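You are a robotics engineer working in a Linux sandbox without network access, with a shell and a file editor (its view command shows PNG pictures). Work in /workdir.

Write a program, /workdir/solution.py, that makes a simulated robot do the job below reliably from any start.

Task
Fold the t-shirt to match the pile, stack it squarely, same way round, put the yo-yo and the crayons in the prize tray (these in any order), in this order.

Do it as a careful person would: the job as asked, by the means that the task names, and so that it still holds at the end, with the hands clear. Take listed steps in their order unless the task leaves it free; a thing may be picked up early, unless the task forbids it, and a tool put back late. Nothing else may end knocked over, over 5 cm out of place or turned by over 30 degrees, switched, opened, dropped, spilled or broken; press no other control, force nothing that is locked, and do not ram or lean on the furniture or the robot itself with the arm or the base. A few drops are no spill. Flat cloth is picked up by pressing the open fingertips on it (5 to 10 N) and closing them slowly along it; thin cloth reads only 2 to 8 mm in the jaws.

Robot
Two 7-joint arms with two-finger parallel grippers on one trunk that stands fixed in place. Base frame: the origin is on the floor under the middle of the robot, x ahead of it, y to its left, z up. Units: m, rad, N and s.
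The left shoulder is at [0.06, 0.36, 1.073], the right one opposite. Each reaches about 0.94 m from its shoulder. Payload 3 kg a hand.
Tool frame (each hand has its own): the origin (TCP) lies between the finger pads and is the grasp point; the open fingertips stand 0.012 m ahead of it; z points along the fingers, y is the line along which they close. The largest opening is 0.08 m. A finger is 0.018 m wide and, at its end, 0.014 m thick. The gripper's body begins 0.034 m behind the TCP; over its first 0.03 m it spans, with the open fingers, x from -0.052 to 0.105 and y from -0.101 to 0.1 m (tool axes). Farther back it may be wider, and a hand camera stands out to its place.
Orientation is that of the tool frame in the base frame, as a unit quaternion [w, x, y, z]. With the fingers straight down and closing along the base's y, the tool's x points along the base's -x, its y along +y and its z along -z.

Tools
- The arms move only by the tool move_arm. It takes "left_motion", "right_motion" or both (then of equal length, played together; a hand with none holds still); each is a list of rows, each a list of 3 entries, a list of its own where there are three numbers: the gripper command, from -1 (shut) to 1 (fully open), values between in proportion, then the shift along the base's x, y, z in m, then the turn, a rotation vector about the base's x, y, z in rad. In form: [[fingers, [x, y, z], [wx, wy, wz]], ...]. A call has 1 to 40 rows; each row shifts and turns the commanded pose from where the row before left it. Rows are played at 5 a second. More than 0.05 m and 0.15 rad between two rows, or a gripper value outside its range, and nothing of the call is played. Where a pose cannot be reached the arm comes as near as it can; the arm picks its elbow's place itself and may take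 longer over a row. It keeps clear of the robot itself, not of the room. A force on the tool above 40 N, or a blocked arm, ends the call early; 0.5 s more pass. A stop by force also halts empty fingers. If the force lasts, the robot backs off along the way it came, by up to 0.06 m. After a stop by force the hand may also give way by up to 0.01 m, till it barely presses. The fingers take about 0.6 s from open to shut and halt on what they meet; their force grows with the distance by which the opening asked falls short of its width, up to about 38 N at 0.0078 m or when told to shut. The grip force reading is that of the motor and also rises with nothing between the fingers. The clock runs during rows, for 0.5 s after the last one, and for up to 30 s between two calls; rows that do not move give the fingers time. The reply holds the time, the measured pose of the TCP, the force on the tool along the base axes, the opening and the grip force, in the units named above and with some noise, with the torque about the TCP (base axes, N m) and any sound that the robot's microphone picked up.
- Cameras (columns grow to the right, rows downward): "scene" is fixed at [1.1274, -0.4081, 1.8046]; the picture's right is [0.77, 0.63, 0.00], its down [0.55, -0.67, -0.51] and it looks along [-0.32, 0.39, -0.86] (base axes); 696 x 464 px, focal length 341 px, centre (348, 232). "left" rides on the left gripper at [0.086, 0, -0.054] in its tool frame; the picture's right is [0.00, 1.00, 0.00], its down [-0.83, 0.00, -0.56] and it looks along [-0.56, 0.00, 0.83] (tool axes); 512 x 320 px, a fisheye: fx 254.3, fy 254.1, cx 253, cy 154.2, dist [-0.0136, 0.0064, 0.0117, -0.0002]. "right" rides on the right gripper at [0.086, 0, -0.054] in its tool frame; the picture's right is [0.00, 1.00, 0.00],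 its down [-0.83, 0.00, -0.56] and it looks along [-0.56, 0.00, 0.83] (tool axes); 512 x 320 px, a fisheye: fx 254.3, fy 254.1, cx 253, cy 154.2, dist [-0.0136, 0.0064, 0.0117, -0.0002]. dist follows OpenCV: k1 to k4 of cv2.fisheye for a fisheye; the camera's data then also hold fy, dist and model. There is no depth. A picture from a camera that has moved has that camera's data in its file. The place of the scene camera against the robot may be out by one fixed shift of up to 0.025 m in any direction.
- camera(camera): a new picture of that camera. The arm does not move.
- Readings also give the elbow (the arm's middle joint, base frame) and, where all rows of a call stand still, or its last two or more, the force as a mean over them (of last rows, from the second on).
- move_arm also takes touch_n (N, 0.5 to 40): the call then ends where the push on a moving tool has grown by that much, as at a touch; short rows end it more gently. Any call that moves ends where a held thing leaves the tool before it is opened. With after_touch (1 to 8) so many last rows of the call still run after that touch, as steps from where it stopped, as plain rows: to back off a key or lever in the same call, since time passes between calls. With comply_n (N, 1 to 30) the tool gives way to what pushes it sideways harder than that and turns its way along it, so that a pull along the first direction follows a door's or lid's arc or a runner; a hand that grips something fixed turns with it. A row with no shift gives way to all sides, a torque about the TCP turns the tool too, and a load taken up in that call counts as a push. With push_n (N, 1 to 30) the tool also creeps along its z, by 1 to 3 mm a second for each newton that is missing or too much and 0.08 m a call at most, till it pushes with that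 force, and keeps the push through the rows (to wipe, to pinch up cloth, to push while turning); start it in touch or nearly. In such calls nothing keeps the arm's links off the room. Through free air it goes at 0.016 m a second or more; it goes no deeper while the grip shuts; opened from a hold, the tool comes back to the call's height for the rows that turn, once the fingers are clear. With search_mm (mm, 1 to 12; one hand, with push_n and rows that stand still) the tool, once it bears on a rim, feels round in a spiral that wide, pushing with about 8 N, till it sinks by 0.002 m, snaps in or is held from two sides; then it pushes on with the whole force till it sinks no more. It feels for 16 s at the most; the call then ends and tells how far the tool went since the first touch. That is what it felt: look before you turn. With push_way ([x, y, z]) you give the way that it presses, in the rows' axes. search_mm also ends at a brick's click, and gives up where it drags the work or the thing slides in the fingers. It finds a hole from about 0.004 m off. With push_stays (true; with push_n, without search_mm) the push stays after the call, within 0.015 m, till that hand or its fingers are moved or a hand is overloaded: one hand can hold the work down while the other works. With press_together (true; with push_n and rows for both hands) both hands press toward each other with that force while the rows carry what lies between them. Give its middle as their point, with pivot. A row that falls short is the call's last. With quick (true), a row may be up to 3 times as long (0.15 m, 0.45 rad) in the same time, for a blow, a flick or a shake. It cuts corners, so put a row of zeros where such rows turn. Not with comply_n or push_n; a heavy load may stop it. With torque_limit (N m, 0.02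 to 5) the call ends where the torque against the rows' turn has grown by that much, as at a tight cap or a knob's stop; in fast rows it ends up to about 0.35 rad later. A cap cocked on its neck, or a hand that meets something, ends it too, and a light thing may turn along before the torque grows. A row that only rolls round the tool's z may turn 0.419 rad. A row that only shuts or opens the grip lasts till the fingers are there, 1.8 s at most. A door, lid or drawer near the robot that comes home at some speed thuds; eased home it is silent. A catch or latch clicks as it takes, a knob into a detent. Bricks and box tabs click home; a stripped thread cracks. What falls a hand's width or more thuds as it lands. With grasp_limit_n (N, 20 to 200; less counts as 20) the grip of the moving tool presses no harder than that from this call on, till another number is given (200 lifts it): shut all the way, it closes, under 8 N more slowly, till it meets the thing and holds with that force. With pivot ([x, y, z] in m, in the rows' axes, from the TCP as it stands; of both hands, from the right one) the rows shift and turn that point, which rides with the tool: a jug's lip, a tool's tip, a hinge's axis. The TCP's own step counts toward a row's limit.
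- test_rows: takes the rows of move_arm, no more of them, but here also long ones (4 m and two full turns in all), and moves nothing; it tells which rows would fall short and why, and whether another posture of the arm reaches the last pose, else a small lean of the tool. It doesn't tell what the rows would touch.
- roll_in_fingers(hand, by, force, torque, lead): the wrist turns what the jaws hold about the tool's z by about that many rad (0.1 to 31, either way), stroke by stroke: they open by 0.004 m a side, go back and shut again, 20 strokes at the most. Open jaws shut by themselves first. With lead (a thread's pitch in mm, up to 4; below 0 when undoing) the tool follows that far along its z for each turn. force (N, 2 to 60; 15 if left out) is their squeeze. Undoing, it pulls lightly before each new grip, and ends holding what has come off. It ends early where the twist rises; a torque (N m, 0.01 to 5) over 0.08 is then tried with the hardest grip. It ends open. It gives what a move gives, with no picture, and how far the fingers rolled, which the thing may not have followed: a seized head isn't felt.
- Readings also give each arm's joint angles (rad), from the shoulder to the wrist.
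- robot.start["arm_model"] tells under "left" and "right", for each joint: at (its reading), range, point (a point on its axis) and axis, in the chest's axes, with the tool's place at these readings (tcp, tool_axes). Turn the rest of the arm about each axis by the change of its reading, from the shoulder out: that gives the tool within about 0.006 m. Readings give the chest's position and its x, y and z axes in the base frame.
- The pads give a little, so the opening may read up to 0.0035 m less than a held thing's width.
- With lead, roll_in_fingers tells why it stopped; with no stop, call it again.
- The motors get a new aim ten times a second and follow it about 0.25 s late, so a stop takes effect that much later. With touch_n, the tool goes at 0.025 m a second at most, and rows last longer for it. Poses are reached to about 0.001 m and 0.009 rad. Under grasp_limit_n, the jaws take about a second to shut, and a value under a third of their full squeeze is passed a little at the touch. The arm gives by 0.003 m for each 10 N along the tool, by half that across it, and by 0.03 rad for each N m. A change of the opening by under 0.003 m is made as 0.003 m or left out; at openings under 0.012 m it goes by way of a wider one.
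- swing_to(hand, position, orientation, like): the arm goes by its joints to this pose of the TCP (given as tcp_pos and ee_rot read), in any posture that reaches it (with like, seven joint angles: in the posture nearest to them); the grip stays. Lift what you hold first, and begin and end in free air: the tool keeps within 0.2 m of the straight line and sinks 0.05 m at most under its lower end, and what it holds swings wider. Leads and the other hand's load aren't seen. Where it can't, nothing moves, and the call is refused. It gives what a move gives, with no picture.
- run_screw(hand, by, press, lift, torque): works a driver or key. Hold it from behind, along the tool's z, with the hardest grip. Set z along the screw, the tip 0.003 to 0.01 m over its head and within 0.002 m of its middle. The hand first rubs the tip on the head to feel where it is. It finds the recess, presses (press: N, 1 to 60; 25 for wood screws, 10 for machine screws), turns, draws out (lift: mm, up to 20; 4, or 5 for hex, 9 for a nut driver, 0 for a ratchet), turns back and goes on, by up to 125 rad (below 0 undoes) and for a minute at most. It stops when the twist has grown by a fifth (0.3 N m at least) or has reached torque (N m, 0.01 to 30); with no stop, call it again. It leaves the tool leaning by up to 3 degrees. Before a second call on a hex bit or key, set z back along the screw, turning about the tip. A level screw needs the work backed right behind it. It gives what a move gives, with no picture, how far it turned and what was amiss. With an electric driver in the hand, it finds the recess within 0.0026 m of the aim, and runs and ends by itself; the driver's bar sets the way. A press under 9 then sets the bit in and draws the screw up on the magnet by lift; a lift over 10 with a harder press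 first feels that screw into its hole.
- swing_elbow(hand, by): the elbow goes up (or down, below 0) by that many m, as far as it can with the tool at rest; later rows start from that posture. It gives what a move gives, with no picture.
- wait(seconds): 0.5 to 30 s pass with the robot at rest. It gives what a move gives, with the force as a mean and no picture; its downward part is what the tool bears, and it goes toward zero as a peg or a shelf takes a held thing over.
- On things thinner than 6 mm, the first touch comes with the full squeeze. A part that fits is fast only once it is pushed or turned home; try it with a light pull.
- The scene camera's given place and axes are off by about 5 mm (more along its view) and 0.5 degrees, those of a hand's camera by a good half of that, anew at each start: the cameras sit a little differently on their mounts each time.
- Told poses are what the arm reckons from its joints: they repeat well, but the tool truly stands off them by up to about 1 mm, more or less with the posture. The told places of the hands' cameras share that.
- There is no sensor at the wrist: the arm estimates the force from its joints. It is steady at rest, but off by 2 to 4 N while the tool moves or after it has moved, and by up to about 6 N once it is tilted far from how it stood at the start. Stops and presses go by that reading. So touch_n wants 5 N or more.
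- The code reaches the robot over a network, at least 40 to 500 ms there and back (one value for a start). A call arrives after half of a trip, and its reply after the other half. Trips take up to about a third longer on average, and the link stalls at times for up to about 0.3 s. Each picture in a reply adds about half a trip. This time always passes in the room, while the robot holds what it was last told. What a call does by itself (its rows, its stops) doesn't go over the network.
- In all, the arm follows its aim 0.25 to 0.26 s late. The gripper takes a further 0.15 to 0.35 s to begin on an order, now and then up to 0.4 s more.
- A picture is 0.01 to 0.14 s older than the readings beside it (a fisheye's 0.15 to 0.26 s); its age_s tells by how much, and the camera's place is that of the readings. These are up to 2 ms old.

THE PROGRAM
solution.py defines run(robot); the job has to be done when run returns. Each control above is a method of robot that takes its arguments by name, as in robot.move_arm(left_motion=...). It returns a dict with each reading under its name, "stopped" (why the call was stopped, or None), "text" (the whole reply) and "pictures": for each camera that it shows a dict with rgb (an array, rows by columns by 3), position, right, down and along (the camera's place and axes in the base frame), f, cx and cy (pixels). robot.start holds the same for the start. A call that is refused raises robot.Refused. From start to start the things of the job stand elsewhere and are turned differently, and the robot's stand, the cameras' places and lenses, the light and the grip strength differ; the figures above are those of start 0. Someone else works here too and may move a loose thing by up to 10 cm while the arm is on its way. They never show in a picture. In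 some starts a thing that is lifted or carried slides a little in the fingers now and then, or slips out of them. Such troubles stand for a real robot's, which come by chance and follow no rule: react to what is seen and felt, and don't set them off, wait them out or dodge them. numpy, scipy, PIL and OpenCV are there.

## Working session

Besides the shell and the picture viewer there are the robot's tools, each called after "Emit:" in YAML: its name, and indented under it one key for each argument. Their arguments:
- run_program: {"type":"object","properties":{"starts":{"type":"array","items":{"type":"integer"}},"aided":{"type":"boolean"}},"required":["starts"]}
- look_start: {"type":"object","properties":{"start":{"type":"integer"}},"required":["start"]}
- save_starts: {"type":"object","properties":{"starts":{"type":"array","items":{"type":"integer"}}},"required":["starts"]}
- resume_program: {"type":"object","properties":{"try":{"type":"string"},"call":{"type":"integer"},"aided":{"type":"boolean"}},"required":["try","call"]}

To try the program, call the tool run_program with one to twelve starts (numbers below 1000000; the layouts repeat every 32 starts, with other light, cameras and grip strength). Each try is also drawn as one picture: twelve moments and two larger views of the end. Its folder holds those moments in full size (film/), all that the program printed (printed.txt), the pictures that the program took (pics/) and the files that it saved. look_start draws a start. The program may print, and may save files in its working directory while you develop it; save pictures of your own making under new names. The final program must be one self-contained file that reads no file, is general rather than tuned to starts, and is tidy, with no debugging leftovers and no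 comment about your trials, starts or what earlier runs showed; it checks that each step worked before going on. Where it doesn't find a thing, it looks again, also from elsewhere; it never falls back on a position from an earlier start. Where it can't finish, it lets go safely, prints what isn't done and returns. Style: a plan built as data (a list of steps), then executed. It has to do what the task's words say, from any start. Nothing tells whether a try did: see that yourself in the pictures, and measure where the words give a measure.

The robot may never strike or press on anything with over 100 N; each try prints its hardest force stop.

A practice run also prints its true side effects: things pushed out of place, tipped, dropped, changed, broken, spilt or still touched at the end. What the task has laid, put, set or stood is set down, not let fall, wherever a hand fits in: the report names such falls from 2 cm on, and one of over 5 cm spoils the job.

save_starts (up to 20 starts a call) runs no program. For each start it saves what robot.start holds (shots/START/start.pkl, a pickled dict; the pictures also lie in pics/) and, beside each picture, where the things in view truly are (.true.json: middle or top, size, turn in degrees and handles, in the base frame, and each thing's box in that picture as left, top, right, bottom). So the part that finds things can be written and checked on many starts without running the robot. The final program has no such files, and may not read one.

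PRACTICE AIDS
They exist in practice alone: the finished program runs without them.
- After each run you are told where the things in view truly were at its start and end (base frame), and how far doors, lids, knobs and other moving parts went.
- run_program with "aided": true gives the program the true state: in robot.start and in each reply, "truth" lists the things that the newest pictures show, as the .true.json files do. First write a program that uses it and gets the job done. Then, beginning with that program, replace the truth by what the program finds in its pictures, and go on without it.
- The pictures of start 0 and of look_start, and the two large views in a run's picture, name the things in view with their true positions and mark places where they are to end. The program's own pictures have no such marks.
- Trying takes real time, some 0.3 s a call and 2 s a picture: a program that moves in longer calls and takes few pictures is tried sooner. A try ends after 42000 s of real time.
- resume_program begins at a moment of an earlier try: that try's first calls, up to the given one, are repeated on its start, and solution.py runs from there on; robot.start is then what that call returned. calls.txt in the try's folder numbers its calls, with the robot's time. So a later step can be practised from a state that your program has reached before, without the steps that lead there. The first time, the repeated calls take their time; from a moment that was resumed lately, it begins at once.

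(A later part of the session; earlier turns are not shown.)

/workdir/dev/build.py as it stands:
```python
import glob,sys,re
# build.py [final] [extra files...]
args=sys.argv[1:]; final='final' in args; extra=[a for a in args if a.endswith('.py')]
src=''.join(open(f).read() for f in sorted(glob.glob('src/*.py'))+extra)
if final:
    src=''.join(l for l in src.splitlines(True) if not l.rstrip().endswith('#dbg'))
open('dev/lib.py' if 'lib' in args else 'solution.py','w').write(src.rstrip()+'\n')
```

```bash
cd /workdir && cat src/e_work.py src/f_fold.py
```

```text
# ---------------------------------------------------------------- looking and handling

PINCH_GAP, PINCH_FORCE = 0.035, 25
HELD_WIDTH, LAYER = 0.0008, 0.0007
SWING_ROWS = 6
# A lay keeps the hanging cloth slanting, so that its lower edge trails. Per waypoint: the way still to go and the
# height, each as a share of the hanging length plus a distance.
LAY = np.array([[1.0, 0.035, 1.0, 0.03], [0.74, 0.012, 0.87, 0.012], [0.37, 0.012, 0.58, 0.012],
                [0.09, 0.012, 0.24, 0.014], [0.0, 0.006, 0.0, 0.045]])


@dataclass
class Grip:
    """Where a hand pinches the cloth and along which line its jaws close; where it goes then, and by what turn."""
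    place: np.ndarray
    closing: np.ndarray
    goal: np.ndarray
    turn: float = 0.0


class Worker:
    def __init__(self, robot):
        self.arms, self.table = Arms(robot), None

    # ---- looking

    def look(self, target, distance, hand=None):
        """A picture from above the target. Unless a hand is named, the nearer one looks and the other makes room."""
        target = at_height(target, self.table.z)
        goals = {}
        if hand is None:
            hand = 'left' if target[1] > 0 else 'right'
            goals[OTHER[hand]] = ASIDE[OTHER[hand]]
        goals[hand] = viewing_pose(hand, target, distance)
        self.arms.gap[hand] = WIDE_OPEN
        self.arms.travel(goals, self.table.z + 0.14)
        return self.arms.picture(hand)

    def survey(self):
        self.arms.travel(LOOKOUT, 1.15)
        pictures = [self.arms.picture(hand) for hand in SIDE]
        z = height_where_views_agree(pictures, 'table', np.arange(0.55, 0.95, 0.005), GRID[::4, ::4])
        self.table = Table(pictures, z)
        extent = Box.around(GRID[self.table.top]).facing(0)
        for ahead, aside in ((0.1, 0.22), (-0.15, 0.3), (0.25, 0.1)):
            for side in SIDE.values():
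                pictures.append(self.look(extent.place(extent.size * [ahead, aside * side]), 0.6))
            self.table = Table(pictures, z)
            missing = {'shirt', 'pile', *HEIGHT} - set(self.table.things)
            log('survey', z, self.table.things)  #dbg
            if not missing:
                return
        raise Trouble('not found: ' + ', '.join(sorted(missing)))

    def feel_height(self, place, guess):
        """Touches down with shut fingers and returns the height of what they met."""
        hand = max(SIDE, key=lambda h: reach_to_spare(h, place, UPRIGHT_REACH))
        above = pose_at(hand, at_height(place, guess + FINGERTIP + 0.03), bearing(place - SHOULDER[hand][:2]), level=True)
        self.arms.travel({**ASIDE, hand: above}, guess + 0.14)
        if not self.arms.touch_down(hand, 0.1):
            raise Trouble('felt nothing to touch')
        pose = self.arms.pose(hand)
        self.arms.move({hand: above})
        return pose[2] - fingertip_drop(pose)

    def feel_table(self):
        places = GRID[::8, ::8].reshape(-1, 2)
        spare = np.max([reach_to_spare(hand, places, UPRIGHT_REACH) for hand in SIDE], 0)
        room = np.minimum(self.table.room(places), self.table.things['shirt'].outside(places))
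        self.table.z = self.feel_height(places[np.minimum(spare, room).argmax()], self.table.z)
        log('table z', self.table.z)  #dbg

    def shirt_in(self, picture):
        table = self.table
        view = picture.from_above(table.z + 0.004)
        eye = picture.position
        toward_eye = (eye[:2] - GRID) * table.pile_height / (eye[2] - table.z)
        pile = np.minimum(*(table.things['pile'].outside(places) for places in (GRID, GRID + toward_eye))) < 0.012
        region = (table.from_edge > -0.05) & ~pile
        found = things_in(view, 'cloth', region)
        if not found:
            return None
        shirt = Shirt(found[0], view, ~view['seen'] | ~region)
        table.things['shirt'] = Box.around(shirt.outline)
        draw(self, picture, shirt)  #dbg
        return shirt

    def see_shirt(self):
        target = self.table.things['shirt'].centre
        for _ in range(3):
            shirt = self.shirt_in(self.look(target, 0.6))
            if shirt and length(self.table.things['shirt'].centre - target) < (0.15 if shirt.true_edge.all() else 0.03):
                break
            target = self.table.things['shirt'].centre if shirt else GRID[self.table.top].mean(0)
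        if not shirt:
            raise Trouble('the shirt is not in sight')
        return shirt

    # ---- handling cloth

    def pinch_poses(self, grips, layers=2, base=0.0):
        """The poses in which the hands best pinch the cloth and carry it to its goal."""
        z = self.table.z + base + layers * LAYER

        def choices(hand, grip):
            for skew in angles_about(0, 1.5, 0.3):
                for yaw in yaws_for(hand, grip.place, turned(grip.closing, skew)):
                    start = pose_at(hand, at_height(grip.place, z + FINGERTIP), yaw, level=True)
                    start[2] = z + fingertip_drop(start)
                    end = pose_at(hand, at_height(grip.goal, z + 0.025), yaw + grip.turn, level=True)
                    twist = max(abs(pose[3] - middle_yaw(hand, pose)) for pose in (start, end))
                    cost = abs(skew) + 0.1 * twist + 20 * max(0, twist - YAW_PLAY) + 0.5 * length(start[4:])
                    for pose in (start, end):
                        cost += 150 * overstretch(hand, pose[:3], pose[4:]) + 100 * self.table.clash(pose, PINCH_GAP)
                    yield cost, start, end

        def total(picks):
            cost = sum(pick[0] for pick in picks)
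            for poses in zip(*(pick[1:] for pick in picks)):
                if len(poses) == 2:
                    apart = length(gripper_balls(poses[0])[:, None] - gripper_balls(poses[1])).min()
                    cost += 30 * max(0, 2 * BALL_RADIUS + 0.1 - apart)
            return cost
        best = min(product(*(list(choices(hand, grip)) for hand, grip in grips.items())), key=total)
        log('   pinch cost', total(best))  #dbg
        return {hand: pick[1] for hand, pick in zip(grips, best)}

    def pinch(self, poses, gap=PINCH_GAP):
        """Presses the open fingertips on the cloth and shuts them."""
        arms = self.arms
        arms.gap.update(dict.fromkeys(poses, gap))
        arms.travel({hand: shifted(hand, pose, [0, 0, 0.05]) for hand, pose in poses.items()}, self.table.z + 0.14)
        arms.move(poses, speed=0.05, ease=2)
        arms.jaws(poses, 0, grasp_limit_n=PINCH_FORCE)
        self.check_held(poses)

    def check_held(self, hands):
        for hand in hands:
            if self.arms.width(hand) < HELD_WIDTH:
                raise Trouble(f'the {hand} hand holds no cloth')

    def let_go(self, hands, stroke=(0, 0)):
        """Opens the jaws a little and strokes the pinched pleat over as they leave."""
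        self.arms.jaws(hands, 0.022)
        poses = {hand: self.arms.pose(hand) for hand in hands}
        self.arms.move({hand: [shifted(hand, pose, at_height(stroke, up)) for up in (0.006, 0.05)]
                        for hand, pose in poses.items()}, speed=0.12)

    def lift_and_lay(self, grips, hanging, direction, set_down=True, base=0.0):
        """Lifts the pinched cloth till it hangs free and lays it out, trailing behind the hands."""
        arms, z = self.arms, self.table.z + base
        starts = {hand: arms.pose(hand) for hand in grips}
        lays = {}
        for hand, grip in grips.items():
            to_go, heights = (LAY[:, [0, 2]] * hanging[hand] + LAY[:, [1, 3]]).T
            lays[hand] = [pose_at(hand, at_height(grip.goal - direction * back, z + up), starts[hand][3] + grip.turn)
                          for back, up in zip(to_go, heights)]
        before, after = (np.mean([p[:2] for p in poses], 0) for poses in (starts.values(), [lay[0] for lay in lays.values()]))

        def on_the_way(hand, across, up):
            start, top, turn = starts[hand], lays[hand][0], grips[hand].turn
            offset = (1 - across) * (start[:2] - before) + across * turned(top[:2] - after, -turn)
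            place = before + across * (after - before) + turned(offset, across * turn)
            return pose_at(hand, at_height(place, start[2] + up * (top[2] - start[2])), start[3] + across * turn)
        shares = ((0.02, 0.25), (0.2, 0.65), (0.45, 0.9), (0.7, 1.0), (1.0, 1.0))
        arms.move({hand: [on_the_way(hand, *share) for share in shares] for hand in grips}, ease=SWING_ROWS)
        self.check_held(grips)
        if len(grips) == 2:
            self.pull_taut()
        given = {hand: at_height(arms.pose(hand) - lays[hand][0], 0) for hand in grips}
        snap(self)  #dbg
        arms.move({hand: [shifted(hand, pose, given[hand]) for pose in lay[1:]] for hand, lay in lays.items()}, ease=SWING_ROWS - 1)
        self.check_held(grips)
        if set_down:
            arms.move({hand: pose_at(hand, at_height(grip.goal, z + 0.022) + given[hand], lays[hand][-1][3], level=True)
                       for hand, grip in grips.items()}, speed=0.06)

    def pull_taut(self):
        """The hands draw apart till they feel the cloth between them."""
        if not self.taut: return  #dbg
        poses = {hand: self.arms.pose(hand) for hand in SIDE}
        apart = at_height(unit((poses['left'] - poses['right'])[:2]), 0)
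        self.arms.move({hand: shifted(hand, pose, SIDE[hand] * 0.02 * apart) for hand, pose in poses.items()}, speed=0.01, touch_n=self.taut)
        log('   taut', [round(length((self.arms.pose(h) - poses[h])[:3]), 4) for h in SIDE])  #dbg


def fingertip_drop(pose):
    """How far the lowest edge of the fingertips is below the tool's centre."""
    tilt = length(pose[4:])
    return FINGERTIP * np.cos(tilt) + 0.007 * np.sin(tilt)


def snap(w):  #dbg
    p = w.arms.robot.camera(camera='scene')['pictures']['scene']; w.arms.calls += 1; w.arms.shots += 1; cv2.imwrite('s%03d.png' % w.arms.shots, p['rgb'][..., ::-1])  #dbg
def draw(w, picture, shirt=None, marks=(), z=0.004, centre=None, size=(300, 240), tag=''):  #dbg
    im = cv2.remap(np.ascontiguousarray(picture.rgb[..., ::-1]), *picture.pixels(at_height(GRID, w.table.z + z)), cv2.INTER_LINEAR)  #dbg
    px = lambda p: tuple(np.rint((p - ORIGIN) / CELL).astype(int)[::-1].tolist())  #dbg
    if shirt:  #dbg
        centre = w.table.things['shirt'].centre; tag += ' %.2f' % shirt.merit(shirt.neck, shirt.angle)  #dbg
        for p, g in list(zip(shirt.place(PATTERN), shirt.gaps))[::2]: cv2.circle(im, px(p), 0, (255, 0, 0) if g < 0.018 else (0, 0, 255), -1)  #dbg
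    for p in marks: cv2.circle(im, px(p), 0, (255, 255, 255), -1)  #dbg
    im = cv2.getRectSubPix(im, size, tuple(map(float, px(centre))))[::-1, ::-1].copy()  #dbg
    cv2.putText(im, tag, (2, size[1] - 4), 0, 0.4, (0, 255, 255), 1); cv2.imwrite('o%03d.png' % w.arms.shots, im)  #dbg
# ---------------------------------------------------------------- spreading and folding the shirt

INSET = 0.018


def shoulder_point(y):
    """The pattern's place just inside the shoulder seam at that distance from the middle line."""
    return np.array([np.interp(abs(y), *np.array([NECK_SIDE, SHOULDER_END]).T[::-1]) - INSET, y])


class Folder(Worker):
    def table_axis(self):
        return Box.around(GRID[self.table.top]).facing(np.pi / 2).angle

    def draw_out(self, shirt):
        """Lifts the heap by a corner and lays it out long. The hand keeps hold; returns it and the way it went."""
        def promise(corner):
            """The shirt's own corners stick out far and are about square; those on the near side are seen best."""
            spare = min(0, max(reach_to_spare(hand, corner.grip) for hand in SIDE), self.table.room(corner.grip))
            offset = corner.place - shirt.middle
            return length(offset) - 0.1 * offset[0] - 0.15 * abs(corner.sharpness - 0.7) + 10 * spare
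        corner = max(shirt.corners, key=promise)
        hand = 'left' if reach_to_spare('left', corner.grip) > min(0, reach_to_spare('right', corner.grip)) else 'right'
        hanging = length(SLEEVE - HEM * [1, -1]) - 0.01
        cloth = along_edges(np.array([[0, 0], [-0.3, 0.1], [-hanging, 0.08], [-hanging, -0.08], [-0.3, -0.1]]), 0.04)
        holds = [(hand, [0, 0], LEANING_REACH), (hand, [-hanging - 0.035, 0], UPRIGHT_REACH),
                 (OTHER[hand], [0.08 - hanging, 0.08], UPRIGHT_REACH), (OTHER[hand], [0.08 - hanging, -0.08], UPRIGHT_REACH)]
        heading = self.table_axis() + np.pi * (hand == 'right')
        misfit, goal, heading = self.table.best_site(cloth, holds, angles_about(heading, 0.6), shirt.middle)
        log('draw_out', hand, corner.grip, misfit, goal, heading)  #dbg
        turn = wrap(heading - bearing(corner.pointing)) + self.twist
        grips = {hand: Grip(corner.grip, turned(corner.pointing, np.pi / 2), goal, turn)}
        self.arms.travel({OTHER[hand]: ASIDE[OTHER[hand]]}, self.table.z + 0.14)
        self.pinch(self.pinch_poses(grips), 0.045)
        self.lift_and_lay(grips, {hand: hanging}, way(heading), set_down=False)
        return hand, way(heading)

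    def plan_spread(self, places, closings, near):
        """Plans to lay the shirt out toward the robot between two of its corners."""
        span, hanging = places['left'] - places['right'], 0.37
        ends = {hand: np.array([0, side * (length(span) - 0.01) / 2]) for hand, side in SIDE.items()}
        cloth = along_edges(np.array([ends['left'] + [-0.02, 0.03], ends['right'] - [0.02, 0.03], [0.33, -0.17], [0.33, 0.17]]), 0.04)
        holds = [(hand, end + [back, 0], LEANING_REACH) for hand, end in ends.items() for back in (0, hanging + 0.035)]
        misfit, origin, angle = self.table.best_site(cloth, holds, angles_about(self.table_axis() - np.pi / 2, 0.45), near)
        log('spread', length(span), misfit, origin, angle)  #dbg
        turn = wrap(angle + np.pi / 2 - bearing(span))
        grips = {hand: Grip(places[hand], closings[hand], origin + turned(ends[hand], angle), turn) for hand in SIDE}
        return grips, dict.fromkeys(SIDE, hanging), -way(angle)

    def open_out(self, shirt):
        """Takes a corner and then the one that hangs lowest from it, and lays the shirt out between the two."""
        first, direction = self.draw_out(shirt)
        second, held = OTHER[first], self.arms.pose(first)[:2]
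        shirt = self.shirt_in(self.look(held - 0.42 * direction, 0.45, second))
        if not shirt:
            raise Trouble('the shirt is not in sight')
        corner = max(shirt.corners, key=lambda c: length(c.place - held) + 0.15 * c.sharpness)
        closings = dict.fromkeys(SIDE, turned(corner.pointing, np.pi / 2))
        self.lay(*self.plan_spread({first: held, second: corner.grip}, closings, shirt.middle), [second])

    def plan_lay(self, shirt, points, places, face_up, then):
        """Plans to take the shirt by two points of one side of its pattern and to lay it flat with the given face up.

        `then` are the two points (by the collar, by the hem) that the hands have to reach afterwards."""
        side = np.sign(points[0][1])
        flip = np.array([1, 1 if face_up == shirt.face_up else -1])
        hanging = [abs(point[1]) + SLEEVE[1] - PINCH_GAP / 2 for point in points]
        cloth = PATTERN[::8].copy()
        cloth[:, 1] = side * np.minimum(side * cloth[:, 1], abs(points[1][1]))
        slack = unit(points[1] - points[0]) * (length(points[0] - points[1]) - length(places[0] - places[1]))
        points = [points[0], points[1] - slack]
        plans = []
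        for hands in (('left', 'right'), ('right', 'left')):
            holds = []
            for hand, point, hang, later in zip(hands, points, hanging, then):
                holds += [(hand, point * flip, UPRIGHT_REACH), (hand, later * flip, UPRIGHT_REACH),
                          (hand, (point - [0, side * (hang + 0.05)]) * flip, LEANING_REACH)]
            heading = self.table_axis() + np.pi * (hands[0] == 'right')
            misfit, neck, angle = self.table.best_site(cloth * flip, holds, angles_about(heading, 0.6), shirt.middle)
            misfit += sum(10 * max(0, -reach_to_spare(hand, place)) for hand, place in zip(hands, places))
            misfit += 10 * max(0, SIDE[hands[0]] * (places[1] - places[0])[1] - 0.05)
            direction = turned([0, side * flip[1]], angle)
            goals = [neck + turned(point * flip, angle) - direction * PINCH_GAP / 2 for point in points]
            turn = wrap(bearing(goals[0] - goals[1]) - bearing(places[0] - places[1]))
            grips = {hand: Grip(place, way(shirt.angle + np.pi / 2), goal, turn) for hand, place, goal in zip(hands, places, goals)}
            plans.append((misfit, grips, dict(zip(hands, hanging)), direction))
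            log('plan_lay', hands, misfit, neck, angle, direction, slack)  #dbg
        return min(plans, key=lambda plan: plan[0])

    def lay(self, grips, hanging, direction, free_hands=SIDE):
        self.pinch(self.pinch_poses({hand: grips[hand] for hand in free_hands}))
        self.lift_and_lay(grips, hanging, direction)
        self.let_go(grips, 0.02 * direction)
        self.table.things['shirt'].centre = np.mean([grip.goal for grip in grips.values()], 0) - 0.16 * direction

    def plan_first_side(self, shirt, side):
        """Plans to pinch along a side's fold line and lay the shirt face down, so that this side falls onto its back."""
        points = [shoulder_point(side * self.half_width), np.array([HEM[0] + INSET, side * self.half_width])]
        corner = shirt.corner_at(HEM * [1, side], 0.08)
        if not (shirt.face_up and corner and 0.55 < corner.sharpness < 0.82 and shirt.flatness(points[0], 0.045) > 0.75
                and shirt.flatness(SLEEVE * [1, side], 0.1) > 0.4):
            return None
        steps = np.arange(round((HEM[1] - self.half_width) / 0.005) + 7)
        hem = shirt.outline[(corner.index + side * steps) % len(shirt.outline)]
        if abs(unit(hem[-1] - hem[2]) @ way(shirt.angle)) > 0.4:
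            return None
        places = [shirt.spot(points[0]), hem[-7] + INSET * way(shirt.angle)]
        return self.plan_lay(shirt, points, places, False, [SLEEVE * [1, -side], HEM * [1, -side]])

    def plan_flat(self, shirt, side):
        """Plans to take a shoulder and the hem's corner below it and lay the shirt flat, face up."""
        points = [shoulder_point(side * self.half_width), (HEM + [0.015, -0.015]) * [1, side]]
        cloth = GRID[shirt.blob]
        away = length(cloth - shirt.place((HEM + [-0.03, 0.03]) * [1, side]))
        if away.min() > 0.14 or shirt.flatness(points[0], 0.045) < 0.5:
            return None
        places = [shirt.spot(points[0]), cloth[away < away.min() + 0.032].mean(0)]
        then = [shoulder_point(-side * self.half_width), np.array([HEM[0], -side * self.half_width])]
        misfit, *plan = self.plan_lay(shirt, points, places, True, then)
        return misfit + away.min() - 0.1 * shirt.flatness(SLEEVE * [1, side], 0.1), *plan

    def plan_diagonal(self, shirt, side):
        """Plans to lay the shirt out between a sleeve's tip and the opposite corner of the hem."""
        corners = [shirt.corner_at(SLEEVE * [1, side], 0.07), shirt.corner_at(HEM * [1, -side], 0.06)]
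        if not all(corners):
            return None
        corners = dict(zip(SIDE, sorted(corners, key=lambda c: -c.place[1])))
        spare = min(reach_to_spare(hand, corner.grip) for hand, corner in corners.items())
        return -spare, *self.plan_spread({hand: c.grip for hand, c in corners.items()},
                                         {hand: turned(c.pointing, np.pi / 2) for hand, c in corners.items()}, shirt.middle)

    def fold_first_side(self):
        for _ in range(6):
            shirt = self.see_shirt()
            for planner in (self.plan_first_side, self.plan_flat, self.plan_diagonal) if shirt.recognised else ():
                plans = [plan for side in (1, -1) if (plan := planner(shirt, side)) and plan[0] < 0.6]
                if plans:
                    log('DO', planner.__name__)  #dbg
                    self.lay(*min(plans, key=lambda plan: plan[0])[1:])
                    if planner == self.plan_first_side:
                        return
                    break
            else:
                self.open_out(shirt)
        raise Trouble('the shirt would not lie flat')

    def fold_over(self, places, hinge, inward, rise=0.6, closing=None, end_height=0.028, layers=2):
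        """Swings the cloth, pinched at the places, over the line through the hinge toward `inward`."""
        radii = {hand: (hinge - place) @ inward - PINCH_GAP / 2 for hand, place in places.items()}
        grips = {hand: Grip(place, inward if closing is None else closing, place + inward * (2 * radii[hand] + PINCH_GAP / 2 - 0.004))
                 for hand, place in places.items()}
        poses = self.pinch_poses(grips, layers)
        self.pinch(poses)

        def on_arc(hand, angle):
            grip, share = grips[hand], (1 - np.cos(angle)) / 2
            z = self.table.z + 0.016 + (end_height - 0.016) * share + rise * radii[hand] * np.sin(angle)
            return pose_at(hand, at_height(grip.place + share * (grip.goal - grip.place), z), poses[hand][3], level=True)
        self.arms.move({hand: [on_arc(hand, angle) for angle in np.linspace(0, np.pi, 9)[1:]] for hand in grips}, speed=0.16, ease=2)
        self.check_held(grips)
        self.let_go(grips, 0.02 * inward)
```

```bash
cd /workdir && cat src/g_toys.py dev/e5.py
```

```text
# ---------------------------------------------------------------- the toys

TOY_FORCE = 20
TRAY_FLOOR = 0.004
CARRY_HEIGHT = 0.042


class ToyHandler(Folder):
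    def locate(self, name, picture):
        """Updates a thing's place from a picture that shows the whole of it."""
        view = picture.from_above(self.table.z + 0.7 * HEIGHT[name])
        found = [blob for blob in things_in(view, name, self.table.from_edge > -0.02)[:1] if wholly_seen(blob, view)]
        if found:
            self.table.things[name] = Box.around(GRID[found[0]])
            log('   found', name, self.table.things[name]); draw(self, picture, None, along_edges(self.table.things[name].corners(), 0.008), 0.7 * HEIGHT[name], self.table.things[name].centre, (150, 120))  #dbg
        return bool(found)

    def find(self, name):
        last, extent = self.table.things[name].centre, Box.around(GRID[self.table.top]).facing(0)
        sweep = [(extent.place(extent.size * share), 0.55) for share in product((0.1, -0.2), (0.25, 0, -0.25))]
        for target, height in [(last, 0.32), (last + [0.05, 0], 0.55), *sweep]:
            if self.locate(name, self.look(target, height)):
                if length(self.table.things[name].centre - target) > 0.04 or height > 0.4:
                    self.locate(name, self.look(self.table.things[name].centre, 0.32))
                return self.table.things[name]
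        raise Trouble(f'the {name} is not in sight')

    def grasps(self, name, hand):
        """For each tilt of the hand, the best way to take the toy across its width: (cost, tilt, pose)."""
        toy, found = self.table.things[name], []
        closings = way(np.arange(0, np.pi, np.pi / 12) if name == 'yo-yo' else np.array([toy.angle + np.pi / 2]))
        yaws = np.concatenate([yaws_for(hand, toy.centre, closing) for closing in closings])
        position = at_height(toy.centre, self.table.z + 0.018)
        for tilt in np.arange(-0.8, 0.45, 0.1):
            poses = [np.r_[position, yaw, tilt * way(yaw)] for yaw in yaws if not overstretch(hand, position, tilt * way(yaw))]
            costs = [10 * self.table.clash(pose, WIDE_OPEN, [name]) + 0.004 * abs(pose[3] - middle_yaw(hand, pose)) for pose in poses]
            if poses:
                found.append((min(costs) + 0.03 * abs(tilt), tilt, poses[np.argmin(costs)]))
        return found

    def plan_carry(self, name, places, misfit, floor):
        """The best (cost, hand, pose to take, pose to put) for moving a toy to one of the places, keeping it level.

        misfit(places, corners) rates the places, given the toy's corners about its middle."""
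        toy, plans = self.table.things[name], []
        for hand in SIDE:
            for (cost, tilt, take), twist in product(self.grasps(name, hand), np.arange(-2.4, 2.5, 0.15)):
                yaw = middle_yaw(hand, places.mean(0)) + twist
                put = np.r_[0, 0, take[2] + floor, yaw, tilt * way(yaw)]
                rim = way(np.arange(8) * np.pi / 4) * toy.size[1] / 2 if name == 'yo-yo' else along_edges(toy.corners(), 0.02) - toy.centre
                costs = cost + misfit(places, turned(rim, yaw - take[3])) + 0.002 * abs(yaw - take[3])
                costs += 10 * (overstretch(hand, at_height(places, put[2]), put[4:]) > 0)
                costs += 10 * (np.abs(yaw - middle_yaw(hand, places)) > YAW_PLAY)
                best = np.argsort(costs)[:25]
                if costs[best[0]] < min([1] + [plan[0] for plan in plans]):
                    costs = costs[best] + 10 * self.table.clash(put, toy.size[1] + 0.008, [name], at_height(places[best], 0))
                    plans.append((costs.min(), hand, take, np.r_[places[best[costs.argmin()]], put[2:]]))
        return min(plans, key=lambda plan: plan[0], default=None)

    def carry(self, name, hand, take, put):
        arms, toy = self.arms, self.table.things[name]
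        log('carry', name, hand, take, put)  #dbg
        arms.gap[hand] = WIDE_OPEN
        arms.travel({OTHER[hand]: ASIDE[OTHER[hand]]}, self.table.z + 0.14)
        arms.travel({hand: shifted(hand, take, -0.08 * tool_axes(take)[:, 2])}, self.table.z + 0.14)
        if not self.locate(name, arms.picture(hand)) or length(self.table.things[name].centre - toy.centre) > 0.012:
            raise Trouble(f'the {name} has moved')
        arms.move({hand: take}, speed=0.06, ease=2)
        arms.jaws([hand], 0, grasp_limit_n=TOY_FORCE)
        if abs(arms.width(hand) - toy.size[1]) > 0.015:
            raise Trouble(f'the {name} is not in the jaws')
        arms.move({hand: [pose + [0, 0, CARRY_HEIGHT, 0, 0, 0] for pose in (take, put)]}, speed=0.15, ease=2)
        arms.move({hand: put + [0, 0, 0.006, 0, 0, 0]}, speed=0.025, touch_n=8)
        arms.touch_down(hand, arms.pose(hand)[2] - put[2] + 0.001)
        arms.jaws([hand], arms.width(hand) + 0.01)
        arms.move({hand: shifted(hand, arms.pose(hand), [0, 0, 0.06])}, speed=0.1)
        self.table.things[name] = Box(put[:2], toy.size, toy.angle + put[3] - take[3])

    def clear_work_area(self):
        """Moves aside any toy that lies where the shirt is to be spread."""
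        size = np.array([0.42, 0.56])
        cloth = along_edges(Box(np.zeros(2), size, 0).corners(), 0.04)
        holds = [(hand, [ahead, 0.22 * side], LEANING_REACH) for hand, side in SIDE.items() for ahead in (-0.19, 0.19)]
        holds += [(hand, [0, 0], LEANING_REACH) for hand in SIDE]
        _, centre, angle = self.table.best_site(cloth, holds, [self.table_axis() - np.pi / 2], self.table.things['pile'].centre, TOYS)
        area, heap = Box(centre, size, angle), self.table.things['shirt']
        places = GRID[::8, ::8][self.table.from_edge[::8, ::8] > 0.05]
        places = places[heap.outside(places) > 0.08]
        for name in TOYS:
            toy = self.table.things[name]
            if area.outside(toy.corners()).min() < 0.01:
                toy = self.find(name)

                def misfit(spots, rim):
                    outline = spots[:, None] + rim
                    return (np.maximum(0.06 - area.outside(outline).min(1), 0) + 0.03 * length(spots - toy.centre)
                            + 3 * np.maximum(0.035 - self.table.room(outline, [name]).min(1), 0))
                plan = self.plan_carry(name, places, misfit, 0)
                log('park', name, area, plan)  #dbg
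                if plan:
                    self.carry(name, *plan[1:])


def run(robot):
    try: main(robot)
    except Trouble as e: print('trouble', e); log('trouble', e)
def budget(w, t=2300):
    if time.time() - w.arms.t0 > t: raise Trouble('budget')
def see_box(w, centre, direction, h=0.42):
    s = w.shirt_in(w.look(centre, h))
    core = Box.around(GRID[opened(s.blob, 0.05)]).facing(direction)
    log('   box', core, Box.around(s.outline, core.angle))
    pickle.dump((w.table.__dict__ | {'things': {n: (b.centre, b.size, b.angle) for n, b in w.table.things.items()}}, core.centre, core.angle), open('state%d.pkl' % w.arms.calls, 'wb'))
    return core
def to_strip(w, k):
    w.twist = (np.pi / 2, np.pi / 4)[k % 2]; w.taut = (5, 5, 7, 7)[k % 4]; w.half_width = half = 0.104
    w.survey(); w.feel_table(); w.table.pile_height = 0.041
    for _ in range(3):
        try: w.clear_work_area(); break
        except Trouble as e:
            log('trouble', e)
            if 'moved' not in str(e): raise
    see = w.see_shirt
    def see2(): s = see(); budget(w, 1700); return s
    w.see_shirt = see2
    w.fold_first_side()
    s = see()
    sg = max((1, -1), key=lambda g: s.flatness(SLEEVE * [1, g], 0.1) + s.flatness(HEM * [1, g]))
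    c = s.corner_at(HEM * [1, sg], 0.06)
    hem = c.place + turned([INSET, -0.014 * sg], s.angle) if c else s.spot((HEM + [INSET, -0.014]) * [1, sg])
    pl = sorted([s.spot((SLEEVE + [-0.006, -0.026]) * [1, sg]), hem], key=lambda p: -p[1])
    w.fold_over(dict(zip(SIDE, pl)), s.place([0, sg * half]), turned([0, -sg], s.angle))
    return see_box(w, s.place([-0.235, 0]), s.angle)
def pair(box, end, inset=(0.02, 0.022)):
    return [box.place((box.size / 2 - inset) * [end, sg]) for sg in (1, -1)]
def hem_over(w, strip):
    pl = pair(strip, -1); goal = pair(strip, 1)
    order = max(((0, 1), (1, 0)), key=lambda o: min(reach_to_spare(h, p[i]) for h, i in zip(SIDE, o) for p in (pl, goal)) + 0.3 * (pl[o[0]] - pl[o[1]])[1])
    hinge = strip.place([strip.size[0] / 2 - 0.244, 0])
    w.fold_over({h: pl[i] for h, i in zip(SIDE, order)}, hinge, way(strip.angle), rise=0.55, end_height=0.036, layers=4)
    return see_box(w, hinge + 0.12 * way(strip.angle), strip.angle, 0.35)
def turn_over(w, b, target, end):
    src = pair(b, end)[::-1]; dst = pair(Box(target.centre, b.size, target.angle), end)
    turn = wrap(bearing(dst[0] - dst[1]) - bearing(src[0] - src[1])); d = end * way(target.angle)
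    grips = {h: Grip(p, way(b.angle), q - 0.012 * d, turn) for h, p, q in zip(SIDE, src, dst)}
    w.taut = 0
    w.pinch(w.pinch_poses(grips, 8)); w.lift_and_lay(grips, dict.fromkeys(SIDE, 0.215), d, base=0.006); w.let_go(grips, 0.02 * d)
    return see_box(w, target.centre, target.angle, 0.35)
def one_hand(w, b, mode):
    pile = w.table.things['pile'].facing(0); h = 'right'; z = w.table.z
    sgn = {'corner': (-1, -1), 'side': (0, -1), 'fold': (-1, 0)}[mode[0]]
    loc = (b.size / 2 - 0.022) * sgn; d = turned(unit(loc), pile.angle)
    g = {h: Grip(b.place(loc), turned(unit(loc), b.angle), pile.place(loc) - 0.012 * d, wrap(pile.angle - b.angle))}
    w.arms.travel({'left': ASIDE['left']}, z + 0.14)
    P = w.pinch_poses(g, 8); w.pinch(P); p = P[h]; G = g[h]
    if mode[1] == 'lift': w.lift_and_lay(g, {h: 2 * length(loc) + 0.01}, d, base=0.047)
    else:
        w.arms.move({h: [pose_at(h, at_height(G.place + f * (G.goal - G.place), z + up), p[3] + f * G.turn, level=True) for f, up in ((0.05, 0.085), (0.95, 0.085), (1, 0.07))]}, speed=0.1, ease=2)
    w.let_go(g, 0.02 * d)
    draw(w, w.look(pile.centre, 0.39), None, along_edges(pile.corners(), 0.008), 0.05, pile.centre, tag=str(mode))
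def main(robot):
    st = int(os.getcwd().split('start')[-1]); k = STARTS.index(st) if st in STARTS else 0
    w = ToyHandler(robot)
    b = hem_over(w, to_strip(w, k))
    mode = (('corner', 'drag'), ('side', 'drag'), ('fold', 'lift'), ('corner', 'lift'))[(k + k // 4) % 4]
    pile = w.table.things['pile'].facing(0)
    budget(w)
    b = turn_over(w, b, Box(pile.centre + [0.12 if mode == ('corner', 'drag') else 0.02, 0.31], pile.size, pile.angle), (-1, 1)[k % 3 == 2])
    budget(w, 2500)
    one_hand(w, b, mode)
STARTS = [24, 56, 32, 50, 25, 17, 19, 9, 30, 22]
```

```bash
cd /workdir && python3 dev/build.py dev/e5.py && wc -l solution.py
```

```text
1086 solution.py
```

Emit:
run_program:
  starts: [24,56,32,50,25,17,19,9,30,22]
  aided: true

```text
start 24: the program ran to its end; ended at 153 s after 57 calls; force stops 0; side effects: none; picture: runs/012_start24/film.png
truly, at the start (base frame, m): orange t-shirt middle [0.435, 0.237, 0.763], its own corners (two of the hem, then the upper outer ends) [[0.461, 0.183, 0.742], [0.413, 0.207, 0.738], [0.468, 0.248, 0.738], [0.289, 0.229, 0.744]], the middle of its top edge [0.395, 0.276, 0.738], 20% lying open; yo-yo middle [0.634, 0.146, 0.753], turned -92.0 degrees; tray top [0.759, -0.458, 0.741], turned -100.0 degrees; crayons middle [0.572, 0.358, 0.747], turned -52.0 degrees; pizza box leaflet middle [0.83, 0.209, 0.869], turned -87.0 degrees; folded orange t-shirt middle [0.478, -0.444, 0.768], turned -90.0 degrees; prize tray middle [0.759, -0.458, 0.752], turned -100.0 degrees; folded orange t-shirt middle [0.476, -0.455, 0.747], turned -93.0 degrees
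truly, at the end (base frame, m): orange t-shirt middle [0.542, 0.02, 0.742], its own corners (two of the hem, then the upper outer ends) [[0.479, -0.259, 0.738], [0.762, -0.161, 0.738], [0.571, 0.111, 0.738], [0.269, 0.059, 0.745]], the middle of its top edge [0.495, 0.233, 0.738], 81% lying open; yo-yo middle [0.642, 0.4, 0.753], turned -88.0 degrees; tray top [0.759, -0.458, 0.741], turned -100.0 degrees; crayons middle [0.572, 0.358, 0.747], turned -52.0 degrees
trouble budget

start 56: the program ran to its end; ended at 137 s after 57 calls; force stops 0; side effects: none; picture: runs/012_start56/film.png
truly, at the start (base frame, m): orange t-shirt middle [0.435, 0.237, 0.77], its own corners (two of the hem, then the upper outer ends) [[0.461, 0.183, 0.749], [0.413, 0.207, 0.745], [0.468, 0.248, 0.745], [0.289, 0.229, 0.751]], the middle of its top edge [0.395, 0.276, 0.745], 20% lying open; yo-yo middle [0.634, 0.146, 0.76], turned -92.0 degrees; tray top [0.759, -0.458, 0.748], turned -100.0 degrees; crayons middle [0.572, 0.358, 0.754], turned -52.0 degrees; pizza box leaflet middle [0.83, 0.209, 0.876], turned -87.0 degrees; folded orange t-shirt middle [0.478, -0.444, 0.775], turned -90.0 degrees; prize tray middle [0.759, -0.458, 0.759], turned -100.0 degrees; folded orange t-shirt middle [0.476, -0.455, 0.754], turned -93.0 degrees
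truly, at the end (base frame, m): orange t-shirt middle [0.555, -0.008, 0.749], its own corners (two of the hem, then the upper outer ends) [[0.469, -0.27, 0.745], [0.76, -0.213, 0.755], [0.571, 0.079, 0.745], [0.284, 0.053, 0.755]], the middle of its top edge [0.522, 0.21, 0.745], 78% lying open; yo-yo middle [0.643, 0.397, 0.76], turned -87.0 degrees; tray top [0.759, -0.458, 0.748], turned -100.0 degrees; crayons middle [0.572, 0.358, 0.754], turned -52.0 degrees
trouble budget

start 32: the program ran to its end; ended at 170 s after 69 calls; force stops 0; side effects: none; picture: runs/012_start32/film.png
truly, at the start (base frame, m): orange t-shirt middle [0.416, 0.249, 0.764], its own corners (two of the hem, then the upper outer ends) [[0.433, 0.191, 0.743], [0.389, 0.223, 0.739], [0.45, 0.255, 0.739], [0.271, 0.264, 0.745]], the middle of its top edge [0.383, 0.293, 0.739], 21% lying open; yo-yo middle [0.646, 0.221, 0.754], turned -23.0 degrees; tray top [0.664, -0.328, 0.742], turned -122.0 degrees; crayons middle [0.645, 0.378, 0.748], turned 99.0 degrees
truly, at the end (base frame, m): orange t-shirt middle [0.531, 0.029, 0.743], its own corners (two of the hem, then the upper outer ends) [[0.463, -0.226, 0.739], [0.736, -0.194, 0.74], [0.557, 0.11, 0.739], [0.26, 0.096, 0.746]], the middle of its top edge [0.498, 0.248, 0.739], 79% lying open; yo-yo middle [0.52, 0.42, 0.754], turned -20.0 degrees; tray top [0.664, -0.328, 0.742], turned -122.0 degrees; crayons middle [0.621, 0.439, 0.748], turned 91.0 degrees
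trouble budget

start 50: the program ran to its end; ended at 34 s after 16 calls; force stops 1, the hardest at 40 N; side effects: fd yoyo is still touched; picture: runs/012_start50/film.png
truly, at the start (base frame, m): orange t-shirt middle [0.437, 0.207, 0.771], its own corners (two of the hem, then the upper outer ends) [[0.466, 0.155, 0.75], [0.417, 0.176, 0.746], [0.47, 0.221, 0.745], [0.292, 0.19, 0.751]], the middle of its top edge [0.395, 0.243, 0.746], 20% lying open; yo-yo middle [0.66, 0.192, 0.76], turned 141.0 degrees; tray top [0.837, -0.47, 0.748], turned -88.0 degrees; crayons middle [0.57, 0.355, 0.754], turned -98.0 degrees; pizza box leaflet middle [0.827, 0.197, 0.877], turned -84.0 degrees
truly, at the end (base frame, m): orange t-shirt middle [0.437, 0.207, 0.771], its own corners (two of the hem, then the upper outer ends) [[0.466, 0.155, 0.75], [0.417, 0.176, 0.746], [0.47, 0.221, 0.745], [0.292, 0.19, 0.751]], the middle of its top edge [0.395, 0.243, 0.746], 20% lying open; yo-yo middle [0.676, 0.263, 0.76], turned 143.0 degrees; tray top [0.837, -0.47, 0.748], turned -88.0 degrees; crayons middle [0.57, 0.355, 0.754], turned -98.0 degrees; pizza box leaflet middle [0.827, 0.197, 0.877], turned -84.0 degrees
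trouble a move ended early (stopped in row 7 (left hand): the force on the tool passed its limit at 40 N (the readings are from after the stop); the commanded pose is now the measured one)

start 25: the program ran to its end; ended at 183 s after 69 calls; force stops 0; side effects: none; picture: runs/012_start25/film.png
truly, at the start (base frame, m): orange t-shirt middle [0.476, 0.149, 0.774], its own corners (two of the hem, then the upper outer ends) [[0.5, 0.095, 0.753], [0.453, 0.12, 0.75], [0.509, 0.16, 0.749], [0.33, 0.144, 0.755]], the middle of its top edge [0.436, 0.188, 0.75], 20% lying open; yo-yo middle [0.717, 0.103, 0.764], turned -106.0 degrees; tray top [0.806, -0.494, 0.752], turned -89.0 degrees; crayons middle [0.694, 0.315, 0.758], turned -134.0 degrees; folded orange t-shirt middle [0.518, -0.459, 0.779], turned -96.0 degrees; folded orange t-shirt middle [0.515, -0.474, 0.758], turned -99.0 degrees
truly, at the end (base frame, m): orange t-shirt middle [0.593, 0.014, 0.754], its own corners (two of the hem, then the upper outer ends) [[0.493, -0.23, 0.753], [0.773, -0.239, 0.75], [0.663, 0.094, 0.749], [0.332, 0.125, 0.755]], the middle of its top edge [0.592, 0.232, 0.75], 81% lying open; yo-yo middle [0.56, 0.34, 0.764], turned -102.0 degrees; tray top [0.806, -0.494, 0.752], turned -89.0 degrees; crayons middle [0.678, 0.341, 0.758], turned -173.0 degrees
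trouble budget

start 17: the program ran to its end; ended at 65 s after 29 calls; force stops 0; side effects: none; picture: runs/012_start17/film.png
truly, at the start (base frame, m): orange t-shirt middle [0.52, 0.259, 0.758], its own corners (two of the hem, then the upper outer ends) [[0.534, 0.201, 0.737], [0.492, 0.234, 0.733], [0.554, 0.263, 0.733], [0.375, 0.28, 0.739]], the middle of its top edge [0.488, 0.304, 0.733], 20% lying open; yo-yo middle [0.714, 0.144, 0.748], turned -6.0 degrees; tray top [0.724, -0.433, 0.736], turned -93.0 degrees; crayons middle [0.725, 0.237, 0.742], turned 76.0 degrees
truly, at the end (base frame, m): orange t-shirt middle [0.52, 0.259, 0.758], its own corners (two of the hem, then the upper outer ends) [[0.534, 0.201, 0.737], [0.492, 0.234, 0.733], [0.554, 0.263, 0.733], [0.375, 0.28, 0.739]], the middle of its top edge [0.488, 0.304, 0.733], 20% lying open; yo-yo middle [0.752, 0.22, 0.748], turned -7.0 degrees; tray top [0.724, -0.433, 0.736], turned -93.0 degrees; crayons middle [0.72, 0.36, 0.742], turned 74.0 degrees; pizza box leaflet middle [0.893, 0.178, 0.864], turned -94.0 degrees
trouble the yo-yo is not in the jaws

start 19: the program ran to its end; ended at 168 s after 69 calls; force stops 0; side effects: none; picture: runs/012_start19/film.png
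truly, at the start (base frame, m): orange t-shirt middle [0.467, 0.15, 0.769], its own corners (two of the hem, then the upper outer ends) [[0.486, 0.094, 0.748], [0.441, 0.123, 0.744], [0.501, 0.158, 0.743], [0.321, 0.16, 0.749]], the middle of its top edge [0.431, 0.193, 0.744], 20% lying open; yo-yo middle [0.658, 0.101, 0.758], turned -107.0 degrees; tray top [0.76, -0.482, 0.746], turned -118.0 degrees; crayons middle [0.692, 0.218, 0.752], turned -69.0 degrees; pizza box leaflet middle [0.854, 0.172, 0.875], turned -88.0 degrees
truly, at the end (base frame, m): orange t-shirt middle [0.571, 0.019, 0.747], its own corners (two of the hem, then the upper outer ends) [[0.466, -0.243, 0.745], [0.78, -0.199, 0.744], [0.612, 0.098, 0.743], [0.303, 0.1, 0.752]], the middle of its top edge [0.554, 0.237, 0.744], 82% lying open; yo-yo middle [0.54, 0.322, 0.758], turned -106.0 degrees; tray top [0.76, -0.482, 0.746], turned -118.0 degrees; crayons middle [0.62, 0.342, 0.752], turned -73.0 degrees
trouble budget

start 9: the program ran to its end; ended at 199 s after 84 calls; force stops 0; side effects: none; picture: runs/012_start9/film.png
truly, at the start (base frame, m): orange t-shirt middle [0.452, 0.266, 0.773], its own corners (two of the hem, then the upper outer ends) [[0.458, 0.207, 0.752], [0.421, 0.245, 0.748], [0.487, 0.266, 0.748], [0.312, 0.307, 0.754]], the middle of its top edge [0.427, 0.315, 0.748], 20% lying open; yo-yo middle [0.601, 0.178, 0.763], turned 102.0 degrees; tray top [0.707, -0.4, 0.751], turned -67.0 degrees; crayons middle [0.683, 0.329, 0.757], turned 21.0 degrees; pizza box leaflet middle [0.847, 0.248, 0.879], turned -93.0 degrees
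truly, at the end (base frame, m): orange t-shirt middle [0.368, -0.315, 0.777], its own corners (two of the hem, then the upper outer ends) [[0.489, -0.321, 0.79], [0.297, -0.57, 0.755], [0.555, -0.436, 0.761], [0.233, -0.049, 0.75]], the middle of its top edge [0.473, -0.202, 0.75], 55% lying open; yo-yo middle [0.541, 0.459, 0.763], turned 100.0 degrees; tray top [0.707, -0.4, 0.751], turned -67.0 degrees; crayons middle [0.662, 0.46, 0.757], turned 7.0 degrees
trouble budget

start 30: the program ran to its end; ended at 48 s after 18 calls; force stops 1, the hardest at 40 N; side effects: fd yoyo is still touched; picture: runs/012_start30/film.png
truly, at the start (base frame, m): orange t-shirt middle [0.459, 0.268, 0.759], its own corners (two of the hem, then the upper outer ends) [[0.477, 0.211, 0.738], [0.433, 0.242, 0.734], [0.493, 0.275, 0.734], [0.313, 0.28, 0.74]], the middle of its top edge [0.424, 0.312, 0.734], 21% lying open; yo-yo middle [0.606, 0.137, 0.749], turned 4.0 degrees; tray top [0.678, -0.474, 0.737], turned -112.0 degrees; crayons middle [0.625, 0.374, 0.743], turned -97.0 degrees; pizza box leaflet middle [0.836, 0.195, 0.865], turned -93.0 degrees; folded orange t-shirt middle [0.395, -0.459, 0.764], turned -97.0 degrees; prize tray middle [0.678, -0.474, 0.748], turned -112.0 degrees
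truly, at the end (base frame, m): orange t-shirt middle [0.459, 0.268, 0.759], its own corners (two of the hem, then the upper outer ends) [[0.477, 0.211, 0.738], [0.433, 0.242, 0.734], [0.493, 0.275, 0.734], [0.313, 0.28, 0.74]], the middle of its top edge [0.424, 0.312, 0.734], 21% lying open; yo-yo middle [0.712, -0.019, 0.791], turned 2.0 degrees; tray top [0.678, -0.474, 0.737], turned -112.0 degrees; crayons middle [0.625, 0.374, 0.743], turned -97.0 degrees; pizza box leaflet middle [0.847, 0.187, 0.865], turned -89.0 degrees
trouble a move ended early (stopped in row 11 (right hand): the force on the tool passed its limit at 40 N (the readings are from after the stop); the commanded pose is now the measured one)

start 22: the program ran to its end; ended at 152 s after 57 calls; force stops 0; side effects: none; picture: runs/012_start22/film.png
truly, at the start (base frame, m): orange t-shirt middle [0.499, 0.168, 0.776], its own corners (two of the hem, then the upper outer ends) [[0.539, 0.123, 0.755], [0.486, 0.133, 0.751], [0.527, 0.188, 0.751], [0.361, 0.119, 0.757]], the middle of its top edge [0.45, 0.193, 0.751], 20% lying open; yo-yo middle [0.655, 0.089, 0.766], turned -77.0 degrees; tray top [0.711, -0.558, 0.754], turned -82.0 degrees; crayons middle [0.728, 0.307, 0.76], turned 108.0 degrees; folded orange t-shirt middle [0.465, -0.487, 0.781], turned -89.0 degrees; folded orange t-shirt middle [0.463, -0.494, 0.76], turned -92.0 degrees; pizza box leaflet middle [0.895, 0.161, 0.882], turned -91.0 degrees
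truly, at the end (base frame, m): orange t-shirt middle [0.585, 0.031, 0.755], its own corners (two of the hem, then the upper outer ends) [[0.464, -0.217, 0.751], [0.764, -0.212, 0.755], [0.64, 0.112, 0.751], [0.325, 0.143, 0.752]], the middle of its top edge [0.591, 0.249, 0.751], 81% lying open; yo-yo middle [0.621, 0.32, 0.766], turned -75.0 degrees; tray top [0.711, -0.558, 0.754], turned -82.0 degrees; crayons middle [0.728, 0.307, 0.76], turned 108.0 degrees
trouble budget
```

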